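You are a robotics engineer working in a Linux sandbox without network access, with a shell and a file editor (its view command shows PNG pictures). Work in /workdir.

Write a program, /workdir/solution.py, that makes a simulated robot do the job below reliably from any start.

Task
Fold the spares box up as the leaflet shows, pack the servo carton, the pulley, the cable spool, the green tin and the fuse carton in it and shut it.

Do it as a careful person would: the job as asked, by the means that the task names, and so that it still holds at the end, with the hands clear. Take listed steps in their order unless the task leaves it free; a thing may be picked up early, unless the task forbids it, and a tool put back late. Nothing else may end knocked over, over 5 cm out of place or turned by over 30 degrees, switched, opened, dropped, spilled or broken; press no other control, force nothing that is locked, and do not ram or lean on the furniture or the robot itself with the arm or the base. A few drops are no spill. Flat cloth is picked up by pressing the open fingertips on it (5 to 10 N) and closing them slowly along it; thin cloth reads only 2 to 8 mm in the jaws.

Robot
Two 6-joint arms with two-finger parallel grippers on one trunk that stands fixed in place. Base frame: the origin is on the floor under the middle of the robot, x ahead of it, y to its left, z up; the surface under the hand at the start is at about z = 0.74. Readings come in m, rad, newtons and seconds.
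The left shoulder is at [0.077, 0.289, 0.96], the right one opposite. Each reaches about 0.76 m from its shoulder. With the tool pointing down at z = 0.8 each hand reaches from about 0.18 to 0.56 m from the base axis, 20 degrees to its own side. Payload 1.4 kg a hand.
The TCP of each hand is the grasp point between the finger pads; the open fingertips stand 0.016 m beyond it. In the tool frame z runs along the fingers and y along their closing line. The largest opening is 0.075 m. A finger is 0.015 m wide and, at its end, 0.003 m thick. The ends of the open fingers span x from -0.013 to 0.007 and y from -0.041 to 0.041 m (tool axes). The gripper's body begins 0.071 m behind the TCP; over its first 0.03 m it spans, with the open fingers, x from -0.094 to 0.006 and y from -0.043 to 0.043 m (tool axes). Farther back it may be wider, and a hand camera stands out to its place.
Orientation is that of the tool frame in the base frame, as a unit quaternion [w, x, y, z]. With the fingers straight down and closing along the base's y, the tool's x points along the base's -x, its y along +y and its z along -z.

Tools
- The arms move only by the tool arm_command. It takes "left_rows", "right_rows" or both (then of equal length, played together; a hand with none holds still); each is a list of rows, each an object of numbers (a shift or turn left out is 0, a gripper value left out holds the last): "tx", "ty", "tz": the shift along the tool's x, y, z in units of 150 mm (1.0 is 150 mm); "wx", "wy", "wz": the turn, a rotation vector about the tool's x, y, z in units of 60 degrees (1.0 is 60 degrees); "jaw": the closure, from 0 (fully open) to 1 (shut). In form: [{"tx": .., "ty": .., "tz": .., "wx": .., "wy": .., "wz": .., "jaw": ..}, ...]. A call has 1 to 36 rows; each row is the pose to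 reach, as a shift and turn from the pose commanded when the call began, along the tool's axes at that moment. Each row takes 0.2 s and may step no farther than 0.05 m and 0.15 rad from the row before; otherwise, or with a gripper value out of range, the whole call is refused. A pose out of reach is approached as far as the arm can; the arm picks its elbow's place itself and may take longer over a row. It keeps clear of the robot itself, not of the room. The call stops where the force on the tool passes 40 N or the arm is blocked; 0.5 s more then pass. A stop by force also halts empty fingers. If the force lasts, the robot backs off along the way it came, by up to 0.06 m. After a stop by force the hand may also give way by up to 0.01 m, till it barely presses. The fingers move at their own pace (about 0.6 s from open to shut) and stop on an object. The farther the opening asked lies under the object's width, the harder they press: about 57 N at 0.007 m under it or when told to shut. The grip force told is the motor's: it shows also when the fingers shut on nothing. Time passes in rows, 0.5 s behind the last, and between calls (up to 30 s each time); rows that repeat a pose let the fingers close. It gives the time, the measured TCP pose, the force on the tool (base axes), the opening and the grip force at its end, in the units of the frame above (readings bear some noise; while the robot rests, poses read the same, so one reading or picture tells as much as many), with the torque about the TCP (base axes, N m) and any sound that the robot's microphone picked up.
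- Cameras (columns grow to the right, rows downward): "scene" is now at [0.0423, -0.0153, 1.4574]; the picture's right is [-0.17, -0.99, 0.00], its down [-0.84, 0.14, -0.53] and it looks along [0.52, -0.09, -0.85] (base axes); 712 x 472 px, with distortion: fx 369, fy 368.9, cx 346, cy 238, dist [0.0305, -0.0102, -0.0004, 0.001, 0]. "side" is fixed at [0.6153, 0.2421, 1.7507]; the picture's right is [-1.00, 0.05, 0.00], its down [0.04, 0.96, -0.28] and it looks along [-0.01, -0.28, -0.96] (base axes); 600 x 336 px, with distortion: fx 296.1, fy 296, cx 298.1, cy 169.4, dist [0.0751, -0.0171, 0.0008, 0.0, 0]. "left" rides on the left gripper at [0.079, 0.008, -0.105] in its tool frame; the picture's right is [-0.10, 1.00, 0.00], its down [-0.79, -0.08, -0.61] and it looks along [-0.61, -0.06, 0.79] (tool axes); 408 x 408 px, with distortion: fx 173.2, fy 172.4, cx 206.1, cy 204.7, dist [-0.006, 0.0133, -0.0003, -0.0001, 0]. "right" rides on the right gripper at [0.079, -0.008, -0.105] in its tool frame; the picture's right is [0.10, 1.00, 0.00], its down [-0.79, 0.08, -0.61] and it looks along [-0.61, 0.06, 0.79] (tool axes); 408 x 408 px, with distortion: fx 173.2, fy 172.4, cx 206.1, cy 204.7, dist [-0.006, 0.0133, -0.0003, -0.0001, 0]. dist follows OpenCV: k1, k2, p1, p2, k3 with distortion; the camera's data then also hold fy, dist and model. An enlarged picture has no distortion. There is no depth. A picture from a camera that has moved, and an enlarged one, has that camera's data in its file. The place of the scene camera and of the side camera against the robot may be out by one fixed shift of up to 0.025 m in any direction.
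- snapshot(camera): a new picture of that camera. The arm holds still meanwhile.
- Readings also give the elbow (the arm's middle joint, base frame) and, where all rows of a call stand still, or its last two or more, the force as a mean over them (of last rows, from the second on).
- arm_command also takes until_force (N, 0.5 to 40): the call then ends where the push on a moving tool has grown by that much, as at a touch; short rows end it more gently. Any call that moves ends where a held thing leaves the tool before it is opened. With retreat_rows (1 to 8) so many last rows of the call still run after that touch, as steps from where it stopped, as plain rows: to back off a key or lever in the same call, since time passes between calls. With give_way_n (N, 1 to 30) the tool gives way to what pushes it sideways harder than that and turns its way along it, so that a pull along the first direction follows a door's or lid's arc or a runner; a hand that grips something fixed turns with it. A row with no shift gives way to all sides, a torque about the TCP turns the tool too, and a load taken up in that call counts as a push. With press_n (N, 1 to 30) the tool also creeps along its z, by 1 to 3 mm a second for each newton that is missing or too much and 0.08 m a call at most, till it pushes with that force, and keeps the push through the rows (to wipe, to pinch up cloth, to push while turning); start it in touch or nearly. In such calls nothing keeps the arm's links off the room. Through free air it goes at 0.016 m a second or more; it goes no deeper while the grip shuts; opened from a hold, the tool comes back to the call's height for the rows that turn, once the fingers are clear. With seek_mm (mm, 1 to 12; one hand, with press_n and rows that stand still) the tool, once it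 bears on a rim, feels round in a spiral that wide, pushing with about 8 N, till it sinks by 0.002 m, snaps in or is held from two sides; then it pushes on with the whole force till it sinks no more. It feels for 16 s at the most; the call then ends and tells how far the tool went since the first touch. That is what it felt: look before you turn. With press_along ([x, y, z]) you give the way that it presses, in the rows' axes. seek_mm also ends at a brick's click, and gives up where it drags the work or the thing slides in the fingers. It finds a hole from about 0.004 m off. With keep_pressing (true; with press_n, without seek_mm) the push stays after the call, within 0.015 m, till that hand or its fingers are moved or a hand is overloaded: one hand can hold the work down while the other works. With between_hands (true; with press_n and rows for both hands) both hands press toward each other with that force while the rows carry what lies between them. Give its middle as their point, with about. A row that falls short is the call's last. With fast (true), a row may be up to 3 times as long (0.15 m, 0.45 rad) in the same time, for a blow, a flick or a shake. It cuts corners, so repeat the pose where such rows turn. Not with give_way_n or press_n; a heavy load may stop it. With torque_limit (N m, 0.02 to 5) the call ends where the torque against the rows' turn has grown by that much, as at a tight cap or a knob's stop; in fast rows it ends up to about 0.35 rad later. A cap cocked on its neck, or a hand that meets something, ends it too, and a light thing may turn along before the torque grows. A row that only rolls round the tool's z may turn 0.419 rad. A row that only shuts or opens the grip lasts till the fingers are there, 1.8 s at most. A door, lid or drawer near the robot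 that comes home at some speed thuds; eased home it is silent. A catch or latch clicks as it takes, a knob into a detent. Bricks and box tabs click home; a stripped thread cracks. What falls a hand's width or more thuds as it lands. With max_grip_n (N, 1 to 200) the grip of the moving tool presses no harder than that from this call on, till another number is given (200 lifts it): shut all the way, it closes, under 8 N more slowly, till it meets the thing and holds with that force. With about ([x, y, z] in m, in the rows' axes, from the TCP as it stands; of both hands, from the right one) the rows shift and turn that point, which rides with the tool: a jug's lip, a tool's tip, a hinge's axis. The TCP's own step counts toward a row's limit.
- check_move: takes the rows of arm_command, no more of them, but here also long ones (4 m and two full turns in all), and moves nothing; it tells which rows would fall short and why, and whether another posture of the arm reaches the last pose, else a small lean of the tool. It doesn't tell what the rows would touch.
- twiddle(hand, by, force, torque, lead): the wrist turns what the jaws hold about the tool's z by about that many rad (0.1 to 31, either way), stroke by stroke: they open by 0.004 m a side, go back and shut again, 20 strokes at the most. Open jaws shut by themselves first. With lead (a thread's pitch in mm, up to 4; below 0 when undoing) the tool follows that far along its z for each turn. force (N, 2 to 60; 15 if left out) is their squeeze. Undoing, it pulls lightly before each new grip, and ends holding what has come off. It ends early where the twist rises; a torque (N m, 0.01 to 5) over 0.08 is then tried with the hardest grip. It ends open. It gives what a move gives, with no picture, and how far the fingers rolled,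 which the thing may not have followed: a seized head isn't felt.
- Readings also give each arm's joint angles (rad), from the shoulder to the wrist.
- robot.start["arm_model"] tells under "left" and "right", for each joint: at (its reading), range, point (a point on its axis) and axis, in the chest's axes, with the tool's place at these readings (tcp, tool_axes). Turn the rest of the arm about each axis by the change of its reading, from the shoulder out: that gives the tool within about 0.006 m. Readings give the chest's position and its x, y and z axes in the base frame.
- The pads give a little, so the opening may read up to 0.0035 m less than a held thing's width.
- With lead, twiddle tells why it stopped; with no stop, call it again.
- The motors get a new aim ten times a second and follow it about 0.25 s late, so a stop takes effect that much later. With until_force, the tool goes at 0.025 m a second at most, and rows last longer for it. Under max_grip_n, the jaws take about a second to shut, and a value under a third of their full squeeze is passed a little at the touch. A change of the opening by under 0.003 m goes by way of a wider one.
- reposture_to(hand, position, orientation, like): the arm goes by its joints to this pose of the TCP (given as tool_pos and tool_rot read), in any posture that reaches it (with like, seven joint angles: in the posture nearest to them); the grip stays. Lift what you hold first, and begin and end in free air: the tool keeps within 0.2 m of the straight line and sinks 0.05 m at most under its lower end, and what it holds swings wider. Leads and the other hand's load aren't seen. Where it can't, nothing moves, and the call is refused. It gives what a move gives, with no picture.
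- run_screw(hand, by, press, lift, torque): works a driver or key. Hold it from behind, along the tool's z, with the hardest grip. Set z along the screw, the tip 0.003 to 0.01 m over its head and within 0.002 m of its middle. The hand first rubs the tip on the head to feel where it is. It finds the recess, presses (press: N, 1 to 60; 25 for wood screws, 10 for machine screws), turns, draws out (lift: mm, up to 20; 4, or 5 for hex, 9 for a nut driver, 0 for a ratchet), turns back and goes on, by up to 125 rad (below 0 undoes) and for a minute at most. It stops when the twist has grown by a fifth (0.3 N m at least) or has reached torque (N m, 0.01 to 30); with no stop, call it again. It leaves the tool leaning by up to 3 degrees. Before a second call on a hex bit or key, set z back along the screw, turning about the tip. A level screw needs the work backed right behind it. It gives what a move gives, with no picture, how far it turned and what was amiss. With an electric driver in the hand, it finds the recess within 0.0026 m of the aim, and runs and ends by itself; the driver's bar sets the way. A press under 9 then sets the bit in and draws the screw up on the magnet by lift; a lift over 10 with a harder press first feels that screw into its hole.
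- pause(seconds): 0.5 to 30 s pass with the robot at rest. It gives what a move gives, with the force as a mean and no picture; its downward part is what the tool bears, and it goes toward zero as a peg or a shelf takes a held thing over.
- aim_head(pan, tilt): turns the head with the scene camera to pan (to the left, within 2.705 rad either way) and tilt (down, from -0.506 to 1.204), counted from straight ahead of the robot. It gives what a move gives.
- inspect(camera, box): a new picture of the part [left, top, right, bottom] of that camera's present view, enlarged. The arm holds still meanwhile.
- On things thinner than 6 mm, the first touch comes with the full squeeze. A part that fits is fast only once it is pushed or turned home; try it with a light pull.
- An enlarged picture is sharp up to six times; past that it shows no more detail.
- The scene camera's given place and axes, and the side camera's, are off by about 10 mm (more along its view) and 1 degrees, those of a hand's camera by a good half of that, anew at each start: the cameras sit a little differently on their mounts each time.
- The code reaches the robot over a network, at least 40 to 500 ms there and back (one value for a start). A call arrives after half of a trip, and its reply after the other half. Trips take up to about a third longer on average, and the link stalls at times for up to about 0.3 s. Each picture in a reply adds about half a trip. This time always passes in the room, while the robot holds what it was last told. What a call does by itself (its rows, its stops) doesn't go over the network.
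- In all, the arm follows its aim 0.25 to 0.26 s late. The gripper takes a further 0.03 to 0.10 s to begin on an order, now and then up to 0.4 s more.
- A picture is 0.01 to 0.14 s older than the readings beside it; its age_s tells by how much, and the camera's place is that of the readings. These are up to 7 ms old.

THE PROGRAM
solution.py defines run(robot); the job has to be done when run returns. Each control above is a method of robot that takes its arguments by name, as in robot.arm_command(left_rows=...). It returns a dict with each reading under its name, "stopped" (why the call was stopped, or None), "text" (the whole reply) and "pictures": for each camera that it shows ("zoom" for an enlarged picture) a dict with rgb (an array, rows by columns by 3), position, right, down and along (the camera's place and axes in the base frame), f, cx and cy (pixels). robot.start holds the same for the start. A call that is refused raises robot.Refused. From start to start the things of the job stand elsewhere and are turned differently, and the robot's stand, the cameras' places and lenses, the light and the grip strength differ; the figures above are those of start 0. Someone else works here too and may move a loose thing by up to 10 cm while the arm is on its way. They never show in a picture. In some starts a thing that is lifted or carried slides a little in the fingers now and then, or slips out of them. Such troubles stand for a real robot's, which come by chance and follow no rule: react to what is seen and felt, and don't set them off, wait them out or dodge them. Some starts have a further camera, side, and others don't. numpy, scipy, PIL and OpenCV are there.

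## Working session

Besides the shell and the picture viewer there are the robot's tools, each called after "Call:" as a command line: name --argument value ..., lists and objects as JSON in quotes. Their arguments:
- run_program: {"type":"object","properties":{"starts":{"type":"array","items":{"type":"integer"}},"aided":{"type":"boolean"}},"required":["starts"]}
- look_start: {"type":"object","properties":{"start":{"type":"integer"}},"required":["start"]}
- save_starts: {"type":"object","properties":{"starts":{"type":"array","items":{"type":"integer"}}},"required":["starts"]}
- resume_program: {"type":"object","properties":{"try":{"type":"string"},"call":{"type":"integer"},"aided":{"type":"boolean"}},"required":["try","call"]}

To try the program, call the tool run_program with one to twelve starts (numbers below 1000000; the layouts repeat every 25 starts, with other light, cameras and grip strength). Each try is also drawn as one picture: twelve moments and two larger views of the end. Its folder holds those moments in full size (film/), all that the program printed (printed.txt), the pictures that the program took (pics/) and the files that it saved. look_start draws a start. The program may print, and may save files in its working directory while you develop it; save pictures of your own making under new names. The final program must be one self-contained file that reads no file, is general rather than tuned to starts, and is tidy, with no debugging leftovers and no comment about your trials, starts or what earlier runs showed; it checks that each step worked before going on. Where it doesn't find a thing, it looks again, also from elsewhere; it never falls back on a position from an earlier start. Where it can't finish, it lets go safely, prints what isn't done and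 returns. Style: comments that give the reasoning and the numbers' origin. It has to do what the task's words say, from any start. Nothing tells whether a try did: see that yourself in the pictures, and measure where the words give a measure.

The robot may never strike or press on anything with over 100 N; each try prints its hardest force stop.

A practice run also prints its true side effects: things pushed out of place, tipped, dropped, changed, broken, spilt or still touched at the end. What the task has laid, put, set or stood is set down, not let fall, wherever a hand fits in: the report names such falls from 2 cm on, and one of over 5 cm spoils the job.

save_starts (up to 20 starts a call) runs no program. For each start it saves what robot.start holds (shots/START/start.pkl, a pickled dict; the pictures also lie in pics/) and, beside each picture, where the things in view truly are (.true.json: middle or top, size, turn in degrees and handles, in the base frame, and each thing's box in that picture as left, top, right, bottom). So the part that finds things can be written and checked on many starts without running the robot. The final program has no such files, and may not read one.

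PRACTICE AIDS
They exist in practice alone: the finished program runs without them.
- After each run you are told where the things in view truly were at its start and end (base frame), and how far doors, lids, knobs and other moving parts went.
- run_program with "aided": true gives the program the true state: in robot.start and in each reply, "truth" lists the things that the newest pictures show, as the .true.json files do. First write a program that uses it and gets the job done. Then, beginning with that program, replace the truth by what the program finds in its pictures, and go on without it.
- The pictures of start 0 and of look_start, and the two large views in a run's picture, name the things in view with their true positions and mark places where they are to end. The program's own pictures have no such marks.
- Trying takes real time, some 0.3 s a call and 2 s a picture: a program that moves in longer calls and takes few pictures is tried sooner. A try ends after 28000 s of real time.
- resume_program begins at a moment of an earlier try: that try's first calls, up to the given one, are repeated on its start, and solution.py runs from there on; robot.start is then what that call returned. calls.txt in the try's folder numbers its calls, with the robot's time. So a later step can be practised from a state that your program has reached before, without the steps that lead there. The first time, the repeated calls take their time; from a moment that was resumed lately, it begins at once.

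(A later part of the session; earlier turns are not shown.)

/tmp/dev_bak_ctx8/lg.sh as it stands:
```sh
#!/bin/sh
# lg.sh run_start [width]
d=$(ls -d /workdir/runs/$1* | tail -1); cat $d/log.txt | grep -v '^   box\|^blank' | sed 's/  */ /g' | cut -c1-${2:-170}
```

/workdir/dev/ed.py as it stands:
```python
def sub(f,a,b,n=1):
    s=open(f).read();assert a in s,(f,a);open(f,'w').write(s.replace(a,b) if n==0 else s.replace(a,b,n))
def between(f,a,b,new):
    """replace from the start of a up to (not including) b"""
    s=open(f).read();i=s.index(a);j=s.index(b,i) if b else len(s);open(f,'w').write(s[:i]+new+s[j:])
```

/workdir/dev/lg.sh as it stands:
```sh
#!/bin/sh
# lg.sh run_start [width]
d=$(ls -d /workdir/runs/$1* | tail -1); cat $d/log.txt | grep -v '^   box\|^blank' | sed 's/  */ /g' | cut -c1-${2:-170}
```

Call:
run_program --starts '[16,9,6,11,14,15,17,19,20,21]' --aided true

```text
start 16: the program ran to its end; ended at 1178 s after 343 calls; force stops 1, the hardest at 40 N; side effects: none; picture: runs/056_start16/film.png
truly, at the start (base frame, m): spares box middle [0.343, 0.111, 0.741], turned -84.0 degrees; servo carton middle [0.406, 0.399, 0.757], turned 139.0 degrees; spares box inside top [0.345, 0.112, 0.743], turned -84.0 degrees; pulley middle [0.334, 0.469, 0.756], turned 139.0 degrees; cable spool middle [0.473, 0.474, 0.756], turned 139.0 degrees; green tin middle [0.412, 0.559, 0.756], turned 139.0 degrees; fuse carton middle [0.526, 0.551, 0.755], turned 139.0 degrees; spares box right front ear middle [0.257, -0.033, 0.741], turned to -0.0 degrees (shut 90.0, open 0.0); spares box front wall middle [0.244, 0.1, 0.741], turned to -0.0 degrees (shut 90.0, open 0.0); spares box wall top middle [0.219, 0.098, 0.741],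 turned to -0.0 degrees (shut 90.0, open 0.0); spares box inner wall middle [0.193, 0.095, 0.741], turned to -0.0 degrees (shut 90.0, open 0.0); spares box right side middle [0.358, -0.022, 0.741], turned to 0.0 degrees (shut 90.0, open 0.0); spares tray middle [0.432, 0.503, 0.746], turned 139.0 degrees; spares box left side middle [0.328, 0.245, 0.741], turned to 0.0 degrees (shut 90.0, open 0.0); spares box right back ear middle [0.456, -0.011, 0.741], turned to 0.0 degrees (shut 90.0, open 0.0); spares box back wall middle [0.442, 0.122, 0.741], turned to -0.0 degrees (shut 90.0, open 0.0)
truly, at the end (base frame, m): spares box middle [0.405, 0.103, 0.741], turned 178.0 degrees; servo carton middle [0.406, 0.399, 0.757], turned 139.0 degrees; spares box inside top [0.405, 0.102, 0.743], turned 178.0 degrees; pulley middle [0.334, 0.469, 0.756], turned 139.0 degrees; cable spool middle [0.473, 0.474, 0.756], turned 139.0 degrees; green tin middle [0.412, 0.559, 0.756], turned 139.0 degrees; fuse carton middle [0.526, 0.551, 0.755], turned 139.0 degrees; spares box wall top middle [0.407, 0.177, 0.787], turned to 80.4 degrees (shut 90.0, open 0.0); spares box inner wall middle [0.407, 0.173, 0.766], turned to 98.6 degrees (shut 90.0, open 0.0); spares box front wall middle [0.408, 0.18, 0.764], turned to 89.4 degrees (shut 90.0, open 0.0); spares box right front ear middle [0.324, 0.18, 0.765], turned to 89.6 degrees (shut 90.0, open 0.0); spares box left front ear middle [0.49, 0.174, 0.764], turned to 89.6 degrees (shut 90.0, open 0.0); spares box right side middle [0.293, 0.108, 0.764], turned to 88.7 degrees (shut 90.0, open 0.0); spares box left side middle [0.516, 0.099, 0.764], turned to 89.9 degrees (shut 90.0, open 0.0); spares box right back ear middle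 [0.315, 0.033, 0.764], turned to 88.9 degrees (shut 90.0, open 0.0); spares box left back ear middle [0.488, 0.028, 0.764], turned to 92.1 degrees (shut 90.0, open 0.0)
truly, parts that move: spares box right front ear turns from 90 (shut) to 0 (open) degrees: -0 at the start, -0.2 to 139.5 on the way, 89.6 at the end; spares box front wall turns from 90 (shut) to 0 (open) degrees: -0 at the start, -0.2 to 93.4 on the way, 89.4 at the end; spares box wall top turns from 90 (shut) to 0 (open) degrees: -0 at the start, -0 to 97.9 on the way, 80.4 at the end; spares box inner wall turns from 90 (shut) to 0 (open) degrees: -0 at the start, -0.5 to 109.7 on the way, 98.6 at the end; spares box right side turns from 90 (shut) to 0 (open) degrees: 0 at the start, 0 to 134.2 on the way, 88.7 at the end; spares box left side turns from 90 (shut) to 0 (open) degrees: 0 at the start, 0 to 135.9 on the way, 89.9 at the end; spares box right back ear turns from 90 (shut) to 0 (open) degrees: 0 at the start, -0.2 to 159.2 on the way, 88.9 at the end; spares box back wall turns from 90 (shut) to 0 (open) degrees: -0 at the start, -0.4 to 75.7 on the way, 30.7 at the end

start 9: the program ran to its end; ended at 1143 s after 398 calls; force stops 0; side effects: spares box is still touched; picture: runs/056_start9/film.png
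truly, at the start (base frame, m): spares box middle [0.461, -0.186, 0.741], turned -117.0 degrees; servo carton middle [0.34, 0.213, 0.757], turned 73.0 degrees; spares box inside top [0.462, -0.187, 0.743], turned -117.0 degrees; pulley middle [0.374, 0.306, 0.756], turned 73.0 degrees; cable spool middle [0.434, 0.181, 0.756], turned 73.0 degrees; green tin middle [0.489, 0.27, 0.756], turned 73.0 degrees; fuse carton middle [0.526, 0.162, 0.755], turned 73.0 degrees; spares box inner wall middle [0.326, -0.119, 0.741], turned to 0.0 degrees (shut 90.0, open 0.0); spares tray middle [0.445, 0.23, 0.746], turned 73.0 degrees; spares box wall top middle [0.349, -0.13, 0.741], turned to -0.0 degrees (shut 90.0, open 0.0); spares box front wall middle [0.372, -0.141, 0.741], turned to -0.0 degrees (shut 90.0, open 0.0); spares box left front ear middle [0.429, -0.02, 0.741], turned to -0.0 degrees (shut 90.0, open 0.0); spares box right front ear middle [0.31, -0.26, 0.741], turned to -0.0 degrees (shut 90.0, open 0.0); spares box left side middle [0.521, -0.066, 0.741], turned to 0.0 degrees (shut 90.0, open 0.0); spares box right side middle [0.401, -0.306, 0.741], turned to 0.0 degrees (shut 90.0, open 0.0); spares box back wall middle [0.549, -0.23, 0.741], turned to -0.0 degrees (shut 90.0, open 0.0)
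truly, at the end (base frame, m): spares box middle [0.436, -0.275, 0.741], turned -2.0 degrees; servo carton middle [0.34, 0.213, 0.757], turned 73.0 degrees; spares box inside top [0.436, -0.273, 0.743], turned -2.0 degrees; pulley middle [0.374, 0.306, 0.756], turned 73.0 degrees; cable spool middle [0.434, 0.181, 0.756], turned 73.0 degrees; green tin middle [0.489, 0.27, 0.756], turned 73.0 degrees; fuse carton middle [0.526, 0.162, 0.755], turned 73.0 degrees; spares box back wall middle [0.439, -0.175, 0.741], turned to 0.0 degrees (shut 90.0, open 0.0); spares box left back ear middle [0.348, -0.199, 0.768], turned to 90.5 degrees (shut 90.0, open 0.0); spares box right back ear middle [0.528, -0.204, 0.768], turned to 89.2 degrees (shut 90.0, open 0.0); spares box left side middle [0.32, -0.271, 0.764], turned to 79.9 degrees (shut 90.0, open 0.0); spares box right side middle [0.551, -0.279, 0.764], turned to 80.3 degrees (shut 90.0, open 0.0); spares box lid middle [0.442, -0.082, 0.741], turned to -0.0 degrees (shut 90.0, open 0.0); spares box front wall middle [0.432, -0.374, 0.742], turned to 0.3 degrees (shut 90.0, open 0.0); spares box left front ear middle [0.345, -0.35, 0.769], turned to 79.8 degrees (shut 90.0, open 0.0); spares box right front ear middle [0.521, -0.356, 0.768], turned to 80.3 degrees (shut 90.0, open 0.0)
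truly, parts that move: spares box inner wall turns from 90 (shut) to 0 (open) degrees: 0 at the start, 0 to 14.9 on the way, 2.3 at the end; spares box wall top turns from 90 (shut) to 0 (open) degrees: -0 at the start, -0 to 56.6 on the way, 25.4 at the end; spares box front wall turns from 90 (shut) to 0 (open) degrees: -0 at the start, -1 to 0.4 on the way, 0.3 at the end; spares box left front ear turns from 90 (shut) to 0 (open) degrees: -0 at the start, -0.7 to 141.8 on the way, 79.8 at the end; spares box right front ear turns from 90 (shut) to 0 (open) degrees: -0 at the start, -1.1 to 140.2 on the way, 80.3 at the end; spares box left side turns from 90 (shut) to 0 (open) degrees: 0 at the start, 0 to 134.5 on the way, 79.9 at the end; spares box right side turns from 90 (shut) to 0 (open) degrees: 0 at the start, 0 to 134.8 on the way, 80.3 at the end; spares box back wall turns from 90 (shut) to 0 (open) degrees: -0 at the start, -0.3 to 0.4 on the way, 0 at the end

start 6: the program ran to its end; ended at 27 s after 7 calls; force stops 0; side effects: none; picture: runs/056_start6/film.png
truly, at the start (base frame, m): spares box middle [0.256, -0.249, 0.741], turned -142.0 degrees; servo carton middle [0.597, -0.156, 0.757], turned 130.0 degrees; spares box inside top [0.257, -0.25, 0.743], turned -142.0 degrees; pulley middle [0.537, -0.076, 0.756], turned 130.0 degrees; cable spool middle [0.676, -0.093, 0.756], turned 130.0 degrees; green tin middle [0.63, 0.001, 0.756], turned 130.0 degrees; fuse carton middle [0.741, -0.026, 0.755], turned 130.0 degrees; spares box back wall middle [0.317, -0.327, 0.741], turned to -0.0 degrees (shut 90.0, open 0.0); spares box left side middle [0.362, -0.166, 0.741], turned to 0.0 degrees (shut 90.0, open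 0.0); spares box left front ear middle [0.299, -0.086, 0.741], turned to -0.0 degrees (shut 90.0, open 0.0); spares box left back ear middle [0.422, -0.244, 0.741], turned to 0.0 degrees (shut 90.0, open 0.0); spares box front wall middle [0.195, -0.17, 0.741], turned to -0.0 degrees (shut 90.0, open 0.0); spares box wall top middle [0.179, -0.15, 0.741], turned to -0.0 degrees (shut 90.0, open 0.0); spares box lid middle [0.375, -0.401, 0.741], turned to 0.0 degrees (shut 90.0, open 0.0); spares box right side middle [0.15, -0.331, 0.741], turned to 0.0 degrees (shut 90.0, open 0.0); spares box right back ear middle [0.211, -0.409, 0.741], turned to 0.0 degrees (shut 90.0, open 0.0)
truly, at the end (base frame, m): spares box middle [0.256, -0.249, 0.741], turned -142.0 degrees; servo carton middle [0.597, -0.156, 0.757], turned 130.0 degrees; spares box inside top [0.257, -0.25, 0.743], turned -142.0 degrees; pulley middle [0.537, -0.076, 0.756], turned 130.0 degrees; cable spool middle [0.676, -0.093, 0.756], turned 130.0 degrees; green tin middle [0.63, 0.001, 0.756], turned 130.0 degrees; fuse carton middle [0.741, -0.026, 0.755], turned 130.0 degrees; spares box right lid wing middle [0.279, -0.48, 0.741], turned to 0.0 degrees (shut 90.0, open 0.0); spares box right back ear middle [0.211, -0.409, 0.741], turned to 0.0 degrees (shut 90.0, open 0.0); spares box lid middle [0.375, -0.401, 0.741], turned to 0.0 degrees (shut 90.0, open 0.0); spares box right side middle [0.15, -0.331, 0.741], turned to 0.0 degrees (shut 90.0, open 0.0); spares box back wall middle [0.317, -0.327, 0.741], turned to -0.0 degrees (shut 90.0, open 0.0); spares box lid flap middle [0.43, -0.472, 0.741], turned to 0.0 degrees (shut 90.0, open 0.0); yellow duster middle [0.04, -0.677, 0.756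]; wash dish middle [0.044, -0.679, 0.753], turned -135.0 degrees; box leaflet middle [0.556, -0.588, 0.873], turned -130.0 degrees
truly, parts that move: spares box back wall turns from 90 (shut) to 0 (open) degrees: -0 at the start, -0 to -0 on the way, -0 at the end; spares box left side turns from 90 (shut) to 0 (open) degrees: 0 at the start, 0 to 0 on the way, 0 at the end; spares box left front ear turns from 90 (shut) to 0 (open) degrees: -0 at the start, -0 to -0 on the way, -0 at the end; spares box left back ear turns from 90 (shut) to 0 (open) degrees: 0 at the start, 0 to 0 on the way, 0 at the end; spares box front wall turns from 90 (shut) to 0 (open) degrees: -0 at the start, -0 to -0 on the way, -0 at the end; spares box wall top turns from 90 (shut) to 0 (open) degrees: -0 at the start, -0 to -0 on the way, -0 at the end; spares box lid turns from 90 (shut) to 0 (open) degrees: 0 at the start, 0 to 0 on the way, 0 at the end; spares box right side turns from 90 (shut) to 0 (open) degrees: 0 at the start, 0 to 0 on the way, 0 at the end

start 11: the program ran to its end; ended at 737 s after 277 calls; force stops 1, the hardest at 40 N; side effects: none; picture: runs/056_start11/film.png
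truly, at the start (base frame, m): spares box middle [0.272, -0.186, 0.741], turned -134.0 degrees; servo carton middle [0.736, -0.02, 0.757], turned -127.0 degrees; spares box inside top [0.273, -0.187, 0.743], turned -134.0 degrees; pulley middle [0.672, -0.097, 0.756], turned -127.0 degrees; cable spool middle [0.657, 0.042, 0.756], turned -127.0 degrees; green tin middle [0.576, -0.025, 0.756], turned -127.0 degrees; fuse carton middle [0.576, 0.089, 0.755], turned -127.0 degrees; spares box back wall middle [0.343, -0.255, 0.741], turned to -0.0 degrees (shut 90.0, open 0.0); spares box left back ear middle [0.436, -0.159, 0.741], turned to 0.0 degrees (shut 90.0, open 0.0); spares box left side middle [0.365, -0.09, 0.741], turned to 0.0 degrees (shut 90.0, open 0.0); spares box left front ear middle [0.292, -0.019, 0.741], turned to -0.0 degrees (shut 90.0, open 0.0); spares box lid middle [0.41, -0.321, 0.741], turned to 0.0 degrees (shut 90.0, open 0.0); spares box front wall middle [0.201, -0.116, 0.741], turned to -0.0 degrees (shut 90.0, open 0.0); spares box left lid wing middle [0.499, -0.234, 0.741], turned to 0.0 degrees (shut 90.0, open 0.0); spares box right back ear middle [0.249, -0.35, 0.741], turned to 0.0 degrees (shut 90.0, open 0.0); spares box right side middle [0.178, -0.282, 0.741], turned to 0.0 degrees (shut 90.0, open 0.0)
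truly, at the end (base frame, m): spares box middle [0.242, -0.306, 0.741], turned 15.0 degrees; servo carton middle [0.736, -0.02, 0.757], turned -127.0 degrees; spares box inside top [0.242, -0.304, 0.743], turned 15.0 degrees; pulley middle [0.672, -0.097, 0.756], turned -127.0 degrees; cable spool middle [0.657, 0.042, 0.756], turned -127.0 degrees; green tin middle [0.576, -0.025, 0.756], turned -127.0 degrees; fuse carton middle [0.576, 0.089, 0.755], turned -127.0 degrees; spares box front wall middle [0.268, -0.402, 0.742], turned to 0.4 degrees (shut 90.0, open 0.0); spares box left side middle [0.13, -0.336, 0.764], turned to 78.3 degrees (shut 90.0, open 0.0); spares box wall top middle [0.275, -0.427, 0.742], turned to -0.1 degrees (shut 90.0, open 0.0); spares box left front ear middle [0.157, -0.435, 0.764], turned to -0.1 degrees (shut 90.0, open 0.0); spares box inner wall middle [0.282, -0.451, 0.742], turned to -0.0 degrees (shut 90.0, open 0.0); spares box right side middle [0.371, -0.271, 0.747], turned to 12.8 degrees (shut 90.0, open 0.0); spares box back wall middle [0.216, -0.21, 0.741], turned to -0.0 degrees (shut 90.0, open 0.0); spares box right front ear middle [0.398, -0.369, 0.747], turned to 0.4 degrees (shut 90.0, open 0.0); spares box left back ear middle [0.104, -0.241, 0.763], turned to -0.1 degrees (shut 90.0, open 0.0)
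truly, parts that move: spares box back wall turns from 90 (shut) to 0 (open) degrees: -0 at the start, -0 to 0.6 on the way, -0 at the end; spares box left back ear turns from 90 (shut) to 0 (open) degrees: 0 at the start, -0.1 to 0.5 on the way, -0.1 at the end; spares box left side turns from 90 (shut) to 0 (open) degrees: 0 at the start, 0 to 133.9 on the way, 78.3 at the end; spares box left front ear turns from 90 (shut) to 0 (open) degrees: -0 at the start, -0.1 to 0.6 on the way, -0.1 at the end; spares box lid turns from 90 (shut) to 0 (open) degrees: 0 at the start, -0.2 to 0.1 on the way, 0.1 at the end; spares box front wall turns from 90 (shut) to 0 (open) degrees: -0 at the start, -0 to 0.5 on the way, 0.4 at the end; spares box left lid wing turns from 90 (shut) to 0 (open) degrees: 0 at the start, 0 to 0.6 on the way, 0.5 at the end; spares box right back ear turns from 90 (shut) to 0 (open) degrees: 0 at the start, 0 to 0.9 on the way, 0.9 at the end

start 14: the program ran to its end; ended at 723 s after 273 calls; force stops 0; side effects: none; picture: runs/056_start14/film.png
truly, at the start (base frame, m): spares box middle [0.351, -0.124, 0.741], turned -125.0 degrees; servo carton middle [0.572, 0.196, 0.757], turned -137.0 degrees; spares box inside top [0.352, -0.125, 0.743], turned -125.0 degrees; pulley middle [0.495, 0.132, 0.756], turned -137.0 degrees; cable spool middle [0.506, 0.271, 0.756], turned -137.0 degrees; green tin middle [0.414, 0.22, 0.756], turned -137.0 degrees; fuse carton middle [0.436, 0.332, 0.755], turned -137.0 degrees; spares box front wall middle [0.27, -0.067, 0.741], turned to -0.0 degrees (shut 90.0, open 0.0); spares box wall top middle [0.249, -0.052, 0.741], turned to -0.0 degrees (shut 90.0, open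 0.0); spares box inner wall middle [0.228, -0.037, 0.741], turned to 0.0 degrees (shut 90.0, open 0.0); spares box left front ear middle [0.345, 0.044, 0.741], turned to -0.0 degrees (shut 90.0, open 0.0); spares box right front ear middle [0.19, -0.175, 0.741], turned to -0.0 degrees (shut 90.0, open 0.0); spares box left side middle [0.428, -0.015, 0.741], turned to 0.0 degrees (shut 90.0, open 0.0); spares box right side middle [0.273, -0.233, 0.741], turned to 0.0 degrees (shut 90.0, open 0.0); spares box back wall middle [0.432, -0.181, 0.741], turned to -0.0 degrees (shut 90.0, open 0.0); spares tray middle [0.473, 0.233, 0.746], turned -137.0 degrees
truly, at the end (base frame, m): spares box middle [0.263, -0.241, 0.742], turned -10.0 degrees; servo carton middle [0.572, 0.196, 0.757], turned -137.0 degrees; spares box inside top [0.264, -0.239, 0.743], turned -10.0 degrees; pulley middle [0.495, 0.132, 0.756], turned -137.0 degrees; cable spool middle [0.506, 0.271, 0.756], turned -137.0 degrees; green tin middle [0.414, 0.22, 0.756], turned -137.0 degrees; fuse carton middle [0.436, 0.332, 0.755], turned -137.0 degrees; spares box front wall middle [0.246, -0.338, 0.742], turned to 0.1 degrees (shut 90.0, open 0.0); spares box left side middle [0.15, -0.221, 0.764], turned to 80.3 degrees (shut 90.0, open 0.0); spares box wall top middle [0.242, -0.364, 0.742], turned to -0.0 degrees (shut 90.0, open 0.0); spares box left front ear middle [0.132, -0.321, 0.764], turned to -0.5 degrees (shut 90.0, open 0.0); spares box inner wall middle [0.237, -0.389, 0.742], turned to -0.0 degrees (shut 90.0, open 0.0); spares box back wall middle [0.28, -0.143, 0.742], turned to -0.0 degrees (shut 90.0, open 0.0); spares box right side middle [0.395, -0.264, 0.744], turned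 to 6.3 degrees (shut 90.0, open 0.0); spares box left back ear middle [0.167, -0.123, 0.764], turned to -0.5 degrees (shut 90.0, open 0.0); spares box right front ear middle [0.377, -0.364, 0.744], turned to 0.5 degrees (shut 90.0, open 0.0)
truly, parts that move: spares box front wall turns from 90 (shut) to 0 (open) degrees: -0 at the start, -0 to 0.4 on the way, 0.1 at the end; spares box wall top turns from 90 (shut) to 0 (open) degrees: -0 at the start, -0 to -0 on the way, -0 at the end; spares box inner wall turns from 90 (shut) to 0 (open) degrees: 0 at the start, 0 to 0 on the way, -0 at the end; spares box left front ear turns from 90 (shut) to 0 (open) degrees: -0 at the start, -5.3 to 0.6 on the way, -0.5 at the end; spares box right front ear turns from 90 (shut) to 0 (open) degrees: -0 at the start, -0 to 0.5 on the way, 0.5 at the end; spares box left side turns from 90 (shut) to 0 (open) degrees: 0 at the start, -0.1 to 137 on the way, 80.3 at the end; spares box right side turns from 90 (shut) to 0 (open) degrees: 0 at the start, 0 to 9.7 on the way, 6.3 at the end; spares box back wall turns from 90 (shut) to 0 (open) degrees: -0 at the start, -0 to 0.3 on the way, -0 at the end

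start 15: the program ran to its end; ended at 738 s after 290 calls; force stops 0; side effects: wash dish1 was pushed out of place; picture: runs/056_start15/film.png
truly, at the start (base frame, m): spares box middle [0.348, -0.17, 0.741], turned -119.0 degrees; servo carton middle [0.376, 0.248, 0.757], turned 36.0 degrees; spares box inside top [0.349, -0.171, 0.743], turned -119.0 degrees; pulley middle [0.46, 0.303, 0.756], turned 36.0 degrees; cable spool middle [0.433, 0.166, 0.756], turned 36.0 degrees; green tin middle [0.53, 0.206, 0.756], turned 36.0 degrees; fuse carton middle [0.496, 0.097, 0.755], turned 36.0 degrees; spares box front wall middle [0.261, -0.122, 0.741], turned to -0.0 degrees (shut 90.0, open 0.0); spares box left front ear middle [0.323, -0.004, 0.741], turned to -0.0 degrees (shut 90.0, open 0.0); spares box left side middle [0.412, -0.053, 0.741], turned to 0.0 degrees (shut 90.0, open 0.0); spares box wall top middle [0.238, -0.11, 0.741], turned to -0.0 degrees (shut 90.0, open 0.0); spares box inner wall middle [0.216, -0.098, 0.741], turned to 0.0 degrees (shut 90.0, open 0.0); spares box left back ear middle [0.499, -0.1, 0.741], turned to 0.0 degrees (shut 90.0, open 0.0); spares box back wall middle [0.435, -0.218, 0.741], turned to -0.0 degrees (shut 90.0, open 0.0); spares box right front ear middle [0.194, -0.239, 0.741], turned to -0.0 degrees (shut 90.0, open 0.0); spares box right side middle [0.283, -0.288, 0.741], turned to 0.0 degrees (shut 90.0, open 0.0)
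truly, at the end (base frame, m): spares box middle [0.282, -0.274, 0.741], turned -10.0 degrees; servo carton middle [0.376, 0.248, 0.757], turned 36.0 degrees; spares box inside top [0.283, -0.272, 0.743], turned -10.0 degrees; pulley middle [0.46, 0.303, 0.756], turned 36.0 degrees; cable spool middle [0.433, 0.166, 0.756], turned 36.0 degrees; green tin middle [0.53, 0.206, 0.756], turned 36.0 degrees; fuse carton middle [0.496, 0.097, 0.755], turned 36.0 degrees; spares box front wall middle [0.265, -0.372, 0.742], turned to 0.3 degrees (shut 90.0, open 0.0); spares box left side middle [0.168, -0.253, 0.764], turned to 78.4 degrees (shut 90.0, open 0.0); spares box wall top middle [0.26, -0.397, 0.742], turned to -0.1 degrees (shut 90.0, open 0.0); spares box left front ear middle [0.15, -0.353, 0.764], turned to -0.1 degrees (shut 90.0, open 0.0); spares box inner wall middle [0.256, -0.422, 0.742], turned to -0.1 degrees (shut 90.0, open 0.0); spares box back wall middle [0.3, -0.176, 0.742], turned to 0.0 degrees (shut 90.0, open 0.0); spares box right side middle [0.414, -0.298, 0.744], turned to 6.3 degrees (shut 90.0, open 0.0); spares box left back ear middle [0.186, -0.156, 0.763], turned to -0.1 degrees (shut 90.0, open 0.0); spares box right front ear middle [0.396, -0.398, 0.744], turned to 0.5 degrees (shut 90.0, open 0.0)
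truly, parts that move: spares box front wall turns from 90 (shut) to 0 (open) degrees: -0 at the start, -0 to 0.6 on the way, 0.3 at the end; spares box left front ear turns from 90 (shut) to 0 (open) degrees: -0 at the start, -0.1 to 0.4 on the way, -0.1 at the end; spares box left side turns from 90 (shut) to 0 (open) degrees: 0 at the start, 0 to 133.7 on the way, 78.4 at the end; spares box wall top turns from 90 (shut) to 0 (open) degrees: -0 at the start, -0.1 to -0 on the way, -0.1 at the end; spares box inner wall turns from 90 (shut) to 0 (open) degrees: 0 at the start, -0.1 to 0 on the way, -0.1 at the end; spares box left back ear turns from 90 (shut) to 0 (open) degrees: 0 at the start, -0.1 to 0.7 on the way, -0.1 at the end; spares box back wall turns from 90 (shut) to 0 (open) degrees: -0 at the start, -0 to 0.3 on the way, 0 at the end; spares box right front ear turns from 90 (shut) to 0 (open) degrees: -0 at the start, -0 to 0.5 on the way, 0.5 at the end

start 17: the program ran to its end; ended at 1298 s after 456 calls; force stops 0; side effects: none; picture: runs/056_start17/film.png
truly, at the start (base frame, m): spares box middle [0.297, 0.107, 0.741], turned -83.0 degrees; servo carton middle [0.537, 0.485, 0.757], turned -99.0 degrees; spares box inside top [0.299, 0.107, 0.743], turned -83.0 degrees; pulley middle [0.516, 0.387, 0.756], turned -99.0 degrees; cable spool middle [0.438, 0.502, 0.756], turned -99.0 degrees; green tin middle [0.398, 0.406, 0.756], turned -99.0 degrees; fuse carton middle [0.345, 0.507, 0.755], turned -99.0 degrees; spares box right side middle [0.314, -0.026, 0.741], turned to 0.0 degrees (shut 90.0, open 0.0); spares box right front ear middle [0.213, -0.039, 0.741], turned to -0.0 degrees (shut 90.0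, open 0.0); spares box front wall middle [0.198, 0.094, 0.741], turned to -0.0 degrees (shut 90.0, open 0.0); spares box wall top middle [0.173, 0.091, 0.741], turned to -0.0 degrees (shut 90.0, open 0.0); spares box right back ear middle [0.412, -0.013, 0.741], turned to 0.0 degrees (shut 90.0, open 0.0); spares box inner wall middle [0.148, 0.087, 0.741], turned to -0.0 degrees (shut 90.0, open 0.0); spares box back wall middle [0.395, 0.12, 0.741], turned to -0.0 degrees (shut 90.0, open 0.0); spares box left side middle [0.28, 0.24, 0.741], turned to 0.0 degrees (shut 90.0, open 0.0); spares box left front ear middle [0.179, 0.227, 0.741], turned to -0.0 degrees (shut 90.0, open 0.0)
truly, at the end (base frame, m): spares box middle [0.314, -0.166, 0.741], turned -20.0 degrees; servo carton middle [0.537, 0.485, 0.757], turned -99.0 degrees; spares box inside top [0.315, -0.164, 0.743], turned -20.0 degrees; pulley middle [0.516, 0.387, 0.756], turned -99.0 degrees; cable spool middle [0.438, 0.502, 0.756], turned -99.0 degrees; green tin middle [0.398, 0.406, 0.756], turned -99.0 degrees; fuse carton middle [0.345, 0.507, 0.755], turned -99.0 degrees; spares box lid flap middle [0.382, 0.018, 0.888], turned to 85.2 degrees (shut 90.0, open 0.0); spares box lid middle [0.37, -0.016, 0.822], turned to 9.2 degrees (shut 90.0, open 0.0); spares box right lid wing middle [0.47, -0.064, 0.836], turned to 78.6 degrees (shut 90.0, open 0.0); spares box left lid wing middle [0.262, 0.013, 0.836], turned to 75.8 degrees (shut 90.0, open 0.0); spares box back wall middle [0.347, -0.077, 0.756], turned to 38.4 degrees (shut 90.0, open 0.0); spares box left back ear middle [0.259, -0.066, 0.764], turned to 87.5 degrees (shut 90.0, open 0.0); spares box right back ear middle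 [0.421, -0.127, 0.765], turned to 90.0 degrees (shut 90.0, open 0.0); spares box left side middle [0.21, -0.127, 0.764], turned to 89.6 degrees (shut 90.0, open 0.0); spares box right side middle [0.42, -0.205, 0.764], turned to 88.7 degrees (shut 90.0, open 0.0)
truly, parts that move: spares box right side turns from 90 (shut) to 0 (open) degrees: 0 at the start, 0 to 136.3 on the way, 88.7 at the end; spares box right front ear turns from 90 (shut) to 0 (open) degrees: -0 at the start, -3.8 to 141.3 on the way, 89.6 at the end; spares box front wall turns from 90 (shut) to 0 (open) degrees: -0 at the start, -0.2 to 93.9 on the way, 89.4 at the end; spares box wall top turns from 90 (shut) to 0 (open) degrees: -0 at the start, -0 to 93.9 on the way, 80.2 at the end; spares box right back ear turns from 90 (shut) to 0 (open) degrees: 0 at the start, -3.8 to 158.5 on the way, 90 at the end; spares box inner wall turns from 90 (shut) to 0 (open) degrees: -0 at the start, -0.8 to 107.5 on the way, 98.8 at the end; spares box back wall turns from 90 (shut) to 0 (open) degrees: -0 at the start, -0.3 to 76.7 on the way, 38.4 at the end; spares box left side turns from 90 (shut) to 0 (open) degrees: 0 at the start, 0 to 133.8 on the way, 89.6 at the end

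start 19: the program ran to its end; ended at 794 s after 218 calls; force stops 0; side effects: spares box is still touched; picture: runs/056_start19/film.png
truly, at the start (base frame, m): spares box middle [0.32, -0.228, 0.741], turned -123.0 degrees; servo carton middle [0.458, -0.008, 0.757], turned 67.0 degrees; spares box inside top [0.322, -0.229, 0.743], turned -123.0 degrees; pulley middle [0.501, 0.082, 0.756], turned 67.0 degrees; cable spool middle [0.549, -0.049, 0.756], turned 67.0 degrees; green tin middle [0.612, 0.035, 0.756], turned 67.0 degrees; fuse carton middle [0.638, -0.076, 0.755], turned 67.0 degrees; spares box front wall middle [0.237, -0.174, 0.741], turned to -0.0 degrees (shut 90.0, open 0.0); spares box wall top middle [0.216, -0.159, 0.741], turned to -0.0 degrees (shut 90.0, open 0.0); spares box inner wall middle [0.194, -0.146, 0.741], turned to 0.0 degrees (shut 90.0, open 0.0); spares box left front ear middle [0.308, -0.06, 0.741], turned to -0.0 degrees (shut 90.0, open 0.0); spares box left side middle [0.394, -0.116, 0.741], turned to 0.0 degrees (shut 90.0, open 0.0); spares box right front ear middle [0.162, -0.285, 0.741], turned to -0.0 degrees (shut 90.0, open 0.0); spares box back wall middle [0.404, -0.282, 0.741], turned to -0.0 degrees (shut 90.0, open 0.0); spares box right side middle [0.247, -0.34, 0.741], turned to 0.0 degrees (shut 90.0, open 0.0); spares box left back ear middle [0.476, -0.17, 0.741], turned to 0.0 degrees (shut 90.0, open 0.0)
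truly, at the end (base frame, m): spares box middle [0.38, -0.297, 0.742], turned 58.0 degrees; servo carton middle [0.458, -0.008, 0.757], turned 67.0 degrees; spares box inside top [0.378, -0.296, 0.743], turned 58.0 degrees; pulley middle [0.501, 0.082, 0.756], turned 67.0 degrees; cable spool middle [0.549, -0.049, 0.756], turned 67.0 degrees; green tin middle [0.612, 0.035, 0.756], turned 67.0 degrees; fuse carton middle [0.638, -0.076, 0.755], turned 67.0 degrees; spares box right side middle [0.441, -0.2, 0.764], turned to 81.4 degrees (shut 90.0, open 0.0); spares box back wall middle [0.296, -0.245, 0.742], turned to -0.0 degrees (shut 90.0, open 0.0); spares box right back ear middle [0.357, -0.147, 0.764], turned to -0.5 degrees (shut 90.0, open 0.0); spares box front wall middle [0.464, -0.35, 0.742], turned to 0.2 degrees (shut 90.0, open 0.0); spares box right front ear middle [0.527, -0.254, 0.764], turned to -0.5 degrees (shut 90.0, open 0.0); spares box lid middle [0.216, -0.195, 0.741], turned to 0.0 degrees (shut 90.0, open 0.0); spares box left side middle [0.319, -0.395, 0.764], turned to 80.3 degrees (shut 90.0, open 0.0); spares box wall top middle [0.486, -0.364, 0.742], turned to -0.0 degrees (shut 90.0, open 0.0); spares box left back ear middle [0.235, -0.343, 0.764], turned to -0.8 degrees (shut 90.0, open 0.0)
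truly, parts that move: spares box front wall turns from 90 (shut) to 0 (open) degrees: -0 at the start, -0 to 0.4 on the way, 0.2 at the end; spares box wall top turns from 90 (shut) to 0 (open) degrees: -0 at the start, -0 to -0 on the way, -0 at the end; spares box inner wall turns from 90 (shut) to 0 (open) degrees: 0 at the start, 0 to 0 on the way, -0 at the end; spares box left front ear turns from 90 (shut) to 0 (open) degrees: -0 at the start, -4 to -0 on the way, -0.7 at the end; spares box left side turns from 90 (shut) to 0 (open) degrees: 0 at the start, 0 to 136.4 on the way, 80.3 at the end; spares box right front ear turns from 90 (shut) to 0 (open) degrees: -0 at the start, -5.5 to 0.2 on the way, -0.5 at the end; spares box back wall turns from 90 (shut) to 0 (open) degrees: -0 at the start, -0.1 to 0.1 on the way, -0 at the end; spares box right side turns from 90 (shut) to 0 (open) degrees: 0 at the start, 0 to 137.1 on the way, 81.4 at the end

start 20: the program ran to its end; ended at 1548 s after 600 calls; force stops 4, the hardest at 40 N; side effects: spares box is still touched; spares box right side is still touched; picture: runs/056_start20/film.png
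truly, at the start (base frame, m): spares box middle [0.328, -0.139, 0.741], turned -125.0 degrees; servo carton middle [0.602, -0.025, 0.757], turned 127.0 degrees; spares box inside top [0.329, -0.14, 0.743], turned -125.0 degrees; pulley middle [0.546, 0.058, 0.756], turned 127.0 degrees; cable spool middle [0.683, 0.033, 0.756], turned 127.0 degrees; green tin middle [0.643, 0.13, 0.756], turned 127.0 degrees; fuse carton middle [0.752, 0.096, 0.755], turned 127.0 degrees; spares box front wall middle [0.247, -0.081, 0.741], turned to -0.0 degrees (shut 90.0, open 0.0); spares box wall top middle [0.226, -0.066, 0.741], turned to -0.0 degrees (shut 90.0, open 0.0); spares box left front ear middle [0.323, 0.029, 0.741], turned to -0.0 degrees (shut 90.0, open 0.0); spares box inner wall middle [0.205, -0.051, 0.741], turned to 0.0 degrees (shut 90.0, open 0.0); spares box back wall middle [0.408, -0.196, 0.741], turned to -0.0 degrees (shut 90.0, open 0.0); spares box left side middle [0.406, -0.03, 0.741], turned to 0.0 degrees (shut 90.0, open 0.0); spares box right side middle [0.25, -0.248, 0.741], turned to 0.0 degrees (shut 90.0, open 0.0); spares box right front ear middle [0.167, -0.189, 0.741], turned to -0.0 degrees (shut 90.0, open 0.0); spares box left back ear middle [0.486, -0.087, 0.741], turned to 0.0 degrees (shut 90.0, open 0.0)
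truly, at the end (base frame, m): spares box middle [0.322, -0.323, 0.741], turned 38.0 degrees; servo carton middle [0.602, -0.025, 0.757], turned 127.0 degrees; spares box inside top [0.321, -0.321, 0.743], turned 38.0 degrees; pulley middle [0.546, 0.058, 0.756], turned 127.0 degrees; cable spool middle [0.683, 0.033, 0.756], turned 127.0 degrees; green tin middle [0.643, 0.13, 0.756], turned 127.0 degrees; fuse carton middle [0.752, 0.096, 0.755], turned 127.0 degrees; spares box right side middle [0.425, -0.242, 0.753], turned to 29.5 degrees (shut 90.0, open 0.0); spares box right back ear middle [0.364, -0.165, 0.753], turned to 0.7 degrees (shut 90.0, open 0.0); spares box right front ear middle [0.488, -0.323, 0.753], turned to 0.3 degrees (shut 90.0, open 0.0); spares box back wall middle [0.261, -0.244, 0.742], turned to 0.2 degrees (shut 90.0, open 0.0); spares box front wall middle [0.383, -0.401, 0.742], turned to 0.3 degrees (shut 90.0, open 0.0); spares box wall top middle [0.399, -0.422, 0.742], turned to -0.0 degrees (shut 90.0, open 0.0); spares box right lid wing middle [0.299, -0.092, 0.742], turned to 0.5 degrees (shut 90.0, open 0.0); spares box inner wall middle [0.414, -0.442, 0.742], turned to -0.0 degrees (shut 90.0, open 0.0); spares box lid middle [0.203, -0.17, 0.742], turned to -0.2 degrees (shut 90.0, open 0.0)
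truly, parts that move: spares box front wall turns from 90 (shut) to 0 (open) degrees: -0 at the start, -0 to 0.6 on the way, 0.3 at the end; spares box wall top turns from 90 (shut) to 0 (open) degrees: -0 at the start, -0 to 0.1 on the way, -0 at the end; spares box left front ear turns from 90 (shut) to 0 (open) degrees: -0 at the start, -0.8 to 0.5 on the way, -0.5 at the end; spares box inner wall turns from 90 (shut) to 0 (open) degrees: 0 at the start, 0 to 0 on the way, -0 at the end; spares box back wall turns from 90 (shut) to 0 (open) degrees: -0 at the start, -0.1 to 0.6 on the way, 0.2 at the end; spares box left side turns from 90 (shut) to 0 (open) degrees: 0 at the start, 0 to 135 on the way, 79 at the end; spares box right side turns from 90 (shut) to 0 (open) degrees: 0 at the start, -0.2 to 90.8 on the way, 29.5 at the end; spares box right front ear turns from 90 (shut) to 0 (open) degrees: -0 at the start, -0 to 0.4 on the way, 0.3 at the end

start 21: the program ran to its end; ended at 654 s after 212 calls; force stops 4, the hardest at 40 N; side effects: none; picture: runs/056_start21/film.png
truly, at the start (base frame, m): spares box middle [0.27, -0.206, 0.741], turned -168.0 degrees; servo carton middle [0.623, 0.125, 0.757], turned -41.0 degrees; spares box inside top [0.271, -0.208, 0.743], turned -168.0 degrees; pulley middle [0.695, 0.056, 0.756], turned -41.0 degrees; cable spool middle [0.555, 0.051, 0.756], turned -41.0 degrees; green tin middle [0.616, -0.035, 0.756], turned -41.0 degrees; fuse carton middle [0.502, -0.026, 0.755], turned -41.0 degrees; spares box front wall middle [0.249, -0.109, 0.741], turned to -0.0 degrees (shut 90.0, open 0.0); spares box wall top middle [0.243, -0.084, 0.741], turned to -0.0 degrees (shut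 90.0, open 0.0); spares box inner wall middle [0.238, -0.059, 0.741], turned to 0.0 degrees (shut 90.0, open 0.0); spares box left side middle [0.401, -0.177, 0.741], turned to 0.0 degrees (shut 90.0, open 0.0); spares box left front ear middle [0.379, -0.078, 0.741], turned to -0.0 degrees (shut 90.0, open 0.0); spares box back wall middle [0.292, -0.303, 0.741], turned to -0.0 degrees (shut 90.0, open 0.0); spares box right side middle [0.139, -0.235, 0.741], turned to 0.0 degrees (shut 90.0, open 0.0); spares box left back ear middle [0.422, -0.274, 0.741], turned to 0.0 degrees (shut 90.0, open 0.0); spares box right back ear middle [0.161, -0.331, 0.741], turned to 0.0 degrees (shut 90.0, open 0.0)
truly, at the end (base frame, m): spares box middle [0.189, -0.296, 0.742], turned -142.0 degrees; servo carton middle [0.623, 0.125, 0.757], turned -41.0 degrees; spares box inside top [0.19, -0.297, 0.743], turned -142.0 degrees; pulley middle [0.695, 0.056, 0.756], turned -41.0 degrees; cable spool middle [0.555, 0.051, 0.756], turned -41.0 degrees; green tin middle [0.616, -0.035, 0.756], turned -41.0 degrees; fuse carton middle [0.502, -0.026, 0.755], turned -41.0 degrees; spares box lid middle [0.307, -0.449, 0.741], turned to 0.0 degrees (shut 90.0, open 0.0); spares box left lid wing middle [0.407, -0.375, 0.742], turned to 1.3 degrees (shut 90.0, open 0.0); spares box lid flap middle [0.362, -0.519, 0.742], turned to 0.8 degrees (shut 90.0, open 0.0); spares box back wall middle [0.249, -0.374, 0.742], turned to -0.0 degrees (shut 90.0, open 0.0); spares box left back ear middle [0.354, -0.292, 0.746], turned to 0.3 degrees (shut 90.0, open 0.0); spares box right lid wing middle [0.211, -0.527, 0.742], turned to 1.4 degrees (shut 90.0, open 0.0); spares box right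 back ear middle [0.143, -0.456, 0.742], turned to 0.2 degrees (shut 90.0, open 0.0); spares box left side middle [0.294, -0.214, 0.746], turned to 11.8 degrees (shut 90.0, open 0.0); spares box right side middle [0.082, -0.378, 0.742], turned to 0.4 degrees (shut 90.0, open 0.0)
truly, parts that move: spares box front wall turns from 90 (shut) to 0 (open) degrees: -0 at the start, -0 to 0.3 on the way, -0 at the end; spares box wall top turns from 90 (shut) to 0 (open) degrees: -0 at the start, -0 to -0 on the way, -0 at the end; spares box inner wall turns from 90 (shut) to 0 (open) degrees: 0 at the start, 0 to 0 on the way, -0 at the end; spares box left side turns from 90 (shut) to 0 (open) degrees: 0 at the start, 0 to 38.1 on the way, 11.8 at the end; spares box left front ear turns from 90 (shut) to 0 (open) degrees: -0 at the start, -0 to 0.7 on the way, 0.2 at the end; spares box back wall turns from 90 (shut) to 0 (open) degrees: -0 at the start, -0.2 to 0.4 on the way, -0 at the end; spares box right side turns from 90 (shut) to 0 (open) degrees: 0 at the start, 0 to 0.4 on the way, 0.4 at the end; spares box left back ear turns from 90 (shut) to 0 (open) degrees: 0 at the start, 0 to 0.9 on the way, 0.3 at the end
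```

```bash
cd /workdir/dev
for s in 16 17; do ./lg.sh 056_start$s 135 | grep -v '^ fit' | sed -n '/^pinched\|[0-9] pinched/,$p' | grep -v '^ File\|^  '; done
```

```text
240 pinched at(2 -71 12) lag(-2 -2 3) w11.1 F(0 0 -1) 
241 up at(0 -71 32) lag(-0 -1 1) w11.3 F(1 -0 0) 
242 squeezed at(0 -72 33) lag(-0 -1 0) w9.1 F(1 1 -0) iw=110 
 !! 243 heard: click, click
243 RATCHET 8 0 clicks 2 at(1 -73 25) lag(-1 0 -11) w9.2 F(-0 -1 15) wt=81 iw=99 
250 left at(-1 -76 80) lag(1 3 5) w30.6 F(1 -0 -0) 
saved ph3 after call 250
== back left 22 cost 0.9 None t 762
257 tipped 38 at(-112 26 65) lag(1 2 -1) w2.2 F(-1 -1 3) bw=33 box (429 -72 791 -41 37) 
259 tipped 76 at(-113 72 81) lag(1 4 -1) w2.2 F(-0 -2 4) bw=76 box (456 -40 816 -41 76) 
261 tipped 40 at(-111 27 65) lag(-0 3 -0) w2.2 F(2 -0 2) bw=41 box (433 -68 792 -40 41) 
263 left at(-114 31 130) lag(3 0 5) w30.1 F(-1 0 -1) bw=35 box (429 -72 785 -40 35) 
saved ph5 after call 263
place (400 100 -180) (21 22 22 24 7) evals 115 cost 563
268 holds at(-111 48 46) lag(-1 2 -3) w2.1 F(-0 -0 2) 
270 slid 15/15 at(-11 164 45) lag(1 -2 -1) w2.1 F(-1 -1 0) box (407 86 785 -179 35) 
== right wing right 24 cost 0.0 None t 848
 rest 1 
279 stroke 65 at(107 205 13) lag(-0 -0 1) w59.6 F(7 0 20) rlw=36 
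 rest 11 rlw=12
285 stroke 56 at(98 205 16) lag(1 -0 3) w50.0 F(4 1 20) rlw=67 box (407 89 784 -179 33) 
 rest 33 rlw=32 bw=33
291 stroke 34 at(92 205 15) lag(-8 0 -1) w42.1 F(1 -2 19) rlw=96 
293 held at(88 204 12) lag(-5 1 2) w29.4 F(2 -0 19) rlw=115 
 rest 67 rlw=67
299 over 148 at(86 204 8) lag(-4 1 1) w22.5 F(-0 -0 20) rlw=137 
 rest 82 rlw=82
== left wing right 24 cost 1.0 None t 927
 rest 0 
307 stroke 66 at(-113 214 16) lag(0 0 0) w56.0 F(-3 -1 1) llw=13 box (406 91 782 -178 32) stopped in row 6 (right hand): the arm was bl
FAILED the box does not look as it should box (404 103 756 180 11)
FAILED no hand can get at the left wing bw=31 box (405 103 741 178 0)
FAILED no hand can get at the left wing 
FAILED no hand can get at the left wing 
FAILED no hand can get at the left wing 
FAILED no hand can get at the left wing 
FAILED no hand can get at the left wing 
CRASH Traceback (most recent call last):
 try: f(robot)
 chain_from(j,0)
 j.work(ph,*[p for p in PHASES[k+1:] if p!=('tabs',)][:2]);keep(f'ph{k}',j)
 name, choice = self.next_move(todo, later)
 raise Failed(f'no hand can get at the {name}')
<run_path>.Failed: no hand can get at the left wing

241 pinched at(-1 -73 7) lag(1 -0 8) w8.8 F(1 1 -0) 
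242 up at(1 -72 33) lag(-1 -1 -0) w11.8 F(-1 -0 -1) 
243 squeezed at(1 -72 33) lag(-1 -1 -0) w9.3 F(1 0 -0) 
244 RATCHET 8 0 clicks 0 at(1 -72 30) lag(-1 -1 -16) w9.3 F(0 0 14) wt=75 iw=104 
247 up at(3 -72 34) lag(-3 -0 -1) w11.4 F(1 0 -0) 
248 squeezed at(3 -72 34) lag(-3 -0 -1) w9.2 F(1 0 -0) 
 !! 249 heard: click, click
249 RATCHET 14 0 clicks 2 at(2 -72 29) lag(-2 -0 -15) w9.2 F(1 0 19) wt=80 iw=99 
256 left at(-0 -74 80) lag(0 2 5) w30.3 F(-0 -0 -0) 
saved ph3 after call 256
place (520 -20 40) (23 22 21 20 25) evals 46 cost 181
262 holds at(-110 2 21) lag(-2 -2 -1) w1.9 F(1 -0 1) 
263 slid 5/5 at(-14 -39 21) lag(2 -2 -1) w1.9 F(-2 -0 0) box (524 -5 742 41 0) 
== back right 23 cost 1.4 None t 781
272 tipped 38 at(-112 50 46) lag(1 1 -2) w1.8 F(1 -2 4) bw=33 l=4 box (512 5 793 40 37) 
274 tipped 76 at(-112 81 52) lag(0 2 -1) w1.8 F(-1 -2 4) bw=77 l=0 box (483 36 817 39 77) 
276 tipped 40 at(-112 50 45) lag(0 2 0) w1.8 F(2 0 4) bw=42 box (509 7 792 40 42) 
278 left at(-114 56 109) lag(4 1 7) w30.1 F(-1 0 0) bw=36 box (512 3 786 40 36) 
saved ph5 after call 278
== left wing left 22 cost 0.0 None t 813
 rest 0 
284 stroke 66 at(-107 204 11) lag(1 1 3) w58.5 F(-6 1 19) llw=35 box (511 1 785 40 35) 
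 rest 13 llw=13
290 stroke 55 at(-98 205 15) lag(-0 0 4) w49.8 F(-5 2 19) llw=69 
 rest 32 llw=32 bw=33 box (514 0 784 39 33)
296 stroke 34 at(-93 204 12) lag(8 1 1) w38.4 F(1 1 20) llw=98 
298 held at(-89 204 10) lag(6 1 4) w28.2 F(-3 1 19) llw=115 
 rest 66 llw=67
304 over 140 at(-86 205 8) lag(3 0 2) w25.1 F(-1 0 19) llw=123 
 rest 72 llw=73
310 over 140 at(-85 205 8) lag(2 0 2) w24.3 F(-1 0 19) llw=126 box (512 -2 783 39 33) 
 rest 74 llw=75
316 over 140 at(-85 205 8) lag(2 -0 2) w24.9 F(-0 0 19) llw=128 
 rest 75 llw=76
== right wing left 21 cost 0.0 None t 934
 rest 0 rs=89
324 stroke 66 at(104 203 10) lag(2 2 4) w63.2 F(5 1 20) rlw=39 box (514 -2 782 38 32) 
 rest 14 rlw=14
330 stroke 54 at(94 205 12) lag(3 0 6) w48.2 F(6 -1 19) rlw=70 box (514 -5 782 39 32) 
 rest 33 rlw=34 box (512 -7 782 40 32)
336 stroke 35 at(89 203 12) lag(-5 2 1) w42.2 F(2 1 21) rlw=100 box (514 -6 782 40 32) 
338 held at(85 203 10) lag(-2 2 4) w29.4 F(1 1 19) rlw=120 
 rest 69 rlw=70
344 over 140 at(83 203 7) lag(-0 2 3) w24.9 F(0 0 19) rlw=133 
 rest 78 rlw=79 box (514 -8 782 41 32)
== flap left 21 cost 1.0 None t 1015
 rest 0 
352 stroke 65 at(-39 266 12) lag(-1 -3 2) w58.2 F(0 5 20) lf=36 box (512 -6 782 40 32) 
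 rest 11 lf=13
358 stroke 55 at(-42 256 14) lag(2 -1 4) w49.0 F(0 6 20) lf=70 box (513 -8 782 41 32) 
 rest 31 lf=33
364 stroke 35 at(-41 252 13) lag(1 -11 -0) w43.5 F(-1 3 22) lf=91 
366 held at(-41 248 10) lag(1 -7 4) w29.4 F(0 2 20) lf=113 
 rest 64 lf=66
372 over 150 at(-40 245 6) lag(-0 -5 2) w21.6 F(0 0 20) lf=136 
 rest 79 lf=81
378 over 150 at(-40 244 7) lag(-0 -3 2) w22.0 F(-0 -0 21) lf=142 box (511 -5 782 41 32) 
 rest 93 lf=85
saved ph6 after call 381
== floor right 25 cost 0.2 None t 1115
388 tipped 0 at(-110 -0 33) lag(-2 0 -13) w2.2 F(-2 1 6) box (520 -13 748 41 5) 
390 left at(-113 6 81) lag(2 -1 9) w29.8 F(-3 1 0) box (520 -12 741 41 0) 
saved ph7 after call 390
place (400 60 -20) (10) evals 68 cost 343
396 holds at(-112 30 21) lag(0 0 -1) w2.0 F(-0 0 0) box (519 -14 741 41 0) 
399 slid 8/8 at(-64 246 23) lag(0 5 -3) w2.0 F(-1 -2 4) box (407 65 743 -19 1) 
== lid left 10 cost 0.0 (2.7, 30.0) t 1189
shut (0, -90, array([0., 0., 0.]), array([0., 0., 0.]))
408 holds at(-115 -39 17) lag(4 4 3) w2.1 F(1 1 15) box (406 65 741 -19 0) 
414 shut 30 at(-3 244 72) lag(3 2 7) w0.6 F(1 -1 0) 
416 shut 45 at(-3 212 113) lag(3 4 6) w0.6 F(-0 2 0) 
418 shut 60 at(-2 172 143) lag(2 5 6) w0.6 F(1 0 -2) l=4 
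420 shut 75 at(-2 125 163) lag(2 6 6) w0.6 F(-1 1 -1) l=6 
422 shut 90 at(-2 79 170) lag(2 4 6) w0.6 F(2 1 1) 
424 shut 103 at(-3 50 166) lag(3 3 4) w0.6 F(1 1 1) l=14 
426 shut 115 at(-3 28 160) lag(3 1 1) w0.6 F(-1 1 -0) l=24 
430 alone at(-3 26 159) lag(3 4 1) w0.6 F(-1 0 1) l=12 bw=56 lbe=88 box (347 -56 741 -28 0) 
432 shut 128 at(-4 5 140) lag(4 4 1) w0.6 F(0 -0 0) box (340 -74 741 -27 0) 
434 shut 140 at(-3 -6 119) lag(3 2 2) w0.6 F(0 0 1) box (335 -86 741 -27 0) 
436 shut 152 at(-5 -12 96) lag(5 1 4) w0.6 F(-3 -0 1) bw=51 box (328 -109 741 -25 0) 
438 shut 162 at(-5 -12 76) lag(5 -1 5) w0.6 F(-2 -0 1) l=10 bw=42 box (319 -135 741 -24 0) 
440 shut 170 at(-5 -16 61) lag(5 -2 5) w0.6 F(1 1 1) 
442 shut 176 at(-4 -22 50) lag(4 -3 5) w0.6 F(0 1 1) bw=40 box (316 -147 741 -23 0) 
444 shut 180 at(-7 -26 40) lag(7 -5 7) w0.6 F(-0 1 1) box (314 -161 741 -22 0) 
446 press 5 at(-10 -23 34) lag(10 -7 14) w0.6 F(-0 -0 0) 
448 press 10 at(-20 -19 22) lag(20 -12 26) w0.6 F(-0 0 1) lf=87 bw=38 box (315 -166 746 -20 4) 
451 left at(-4 -28 110) lag(4 -2 8) w0.6 F(0 -0 -1) lf=85 box (314 -166 741 -20 0) 
453 left at(-4 -29 110) lag(4 -2 7) w0.6 F(0 0 -0) 
455 left at(-4 -29 111) lag(4 -2 7) w0.6 F(0 0 -0) 
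saved ph8 after call 456
DONE
```

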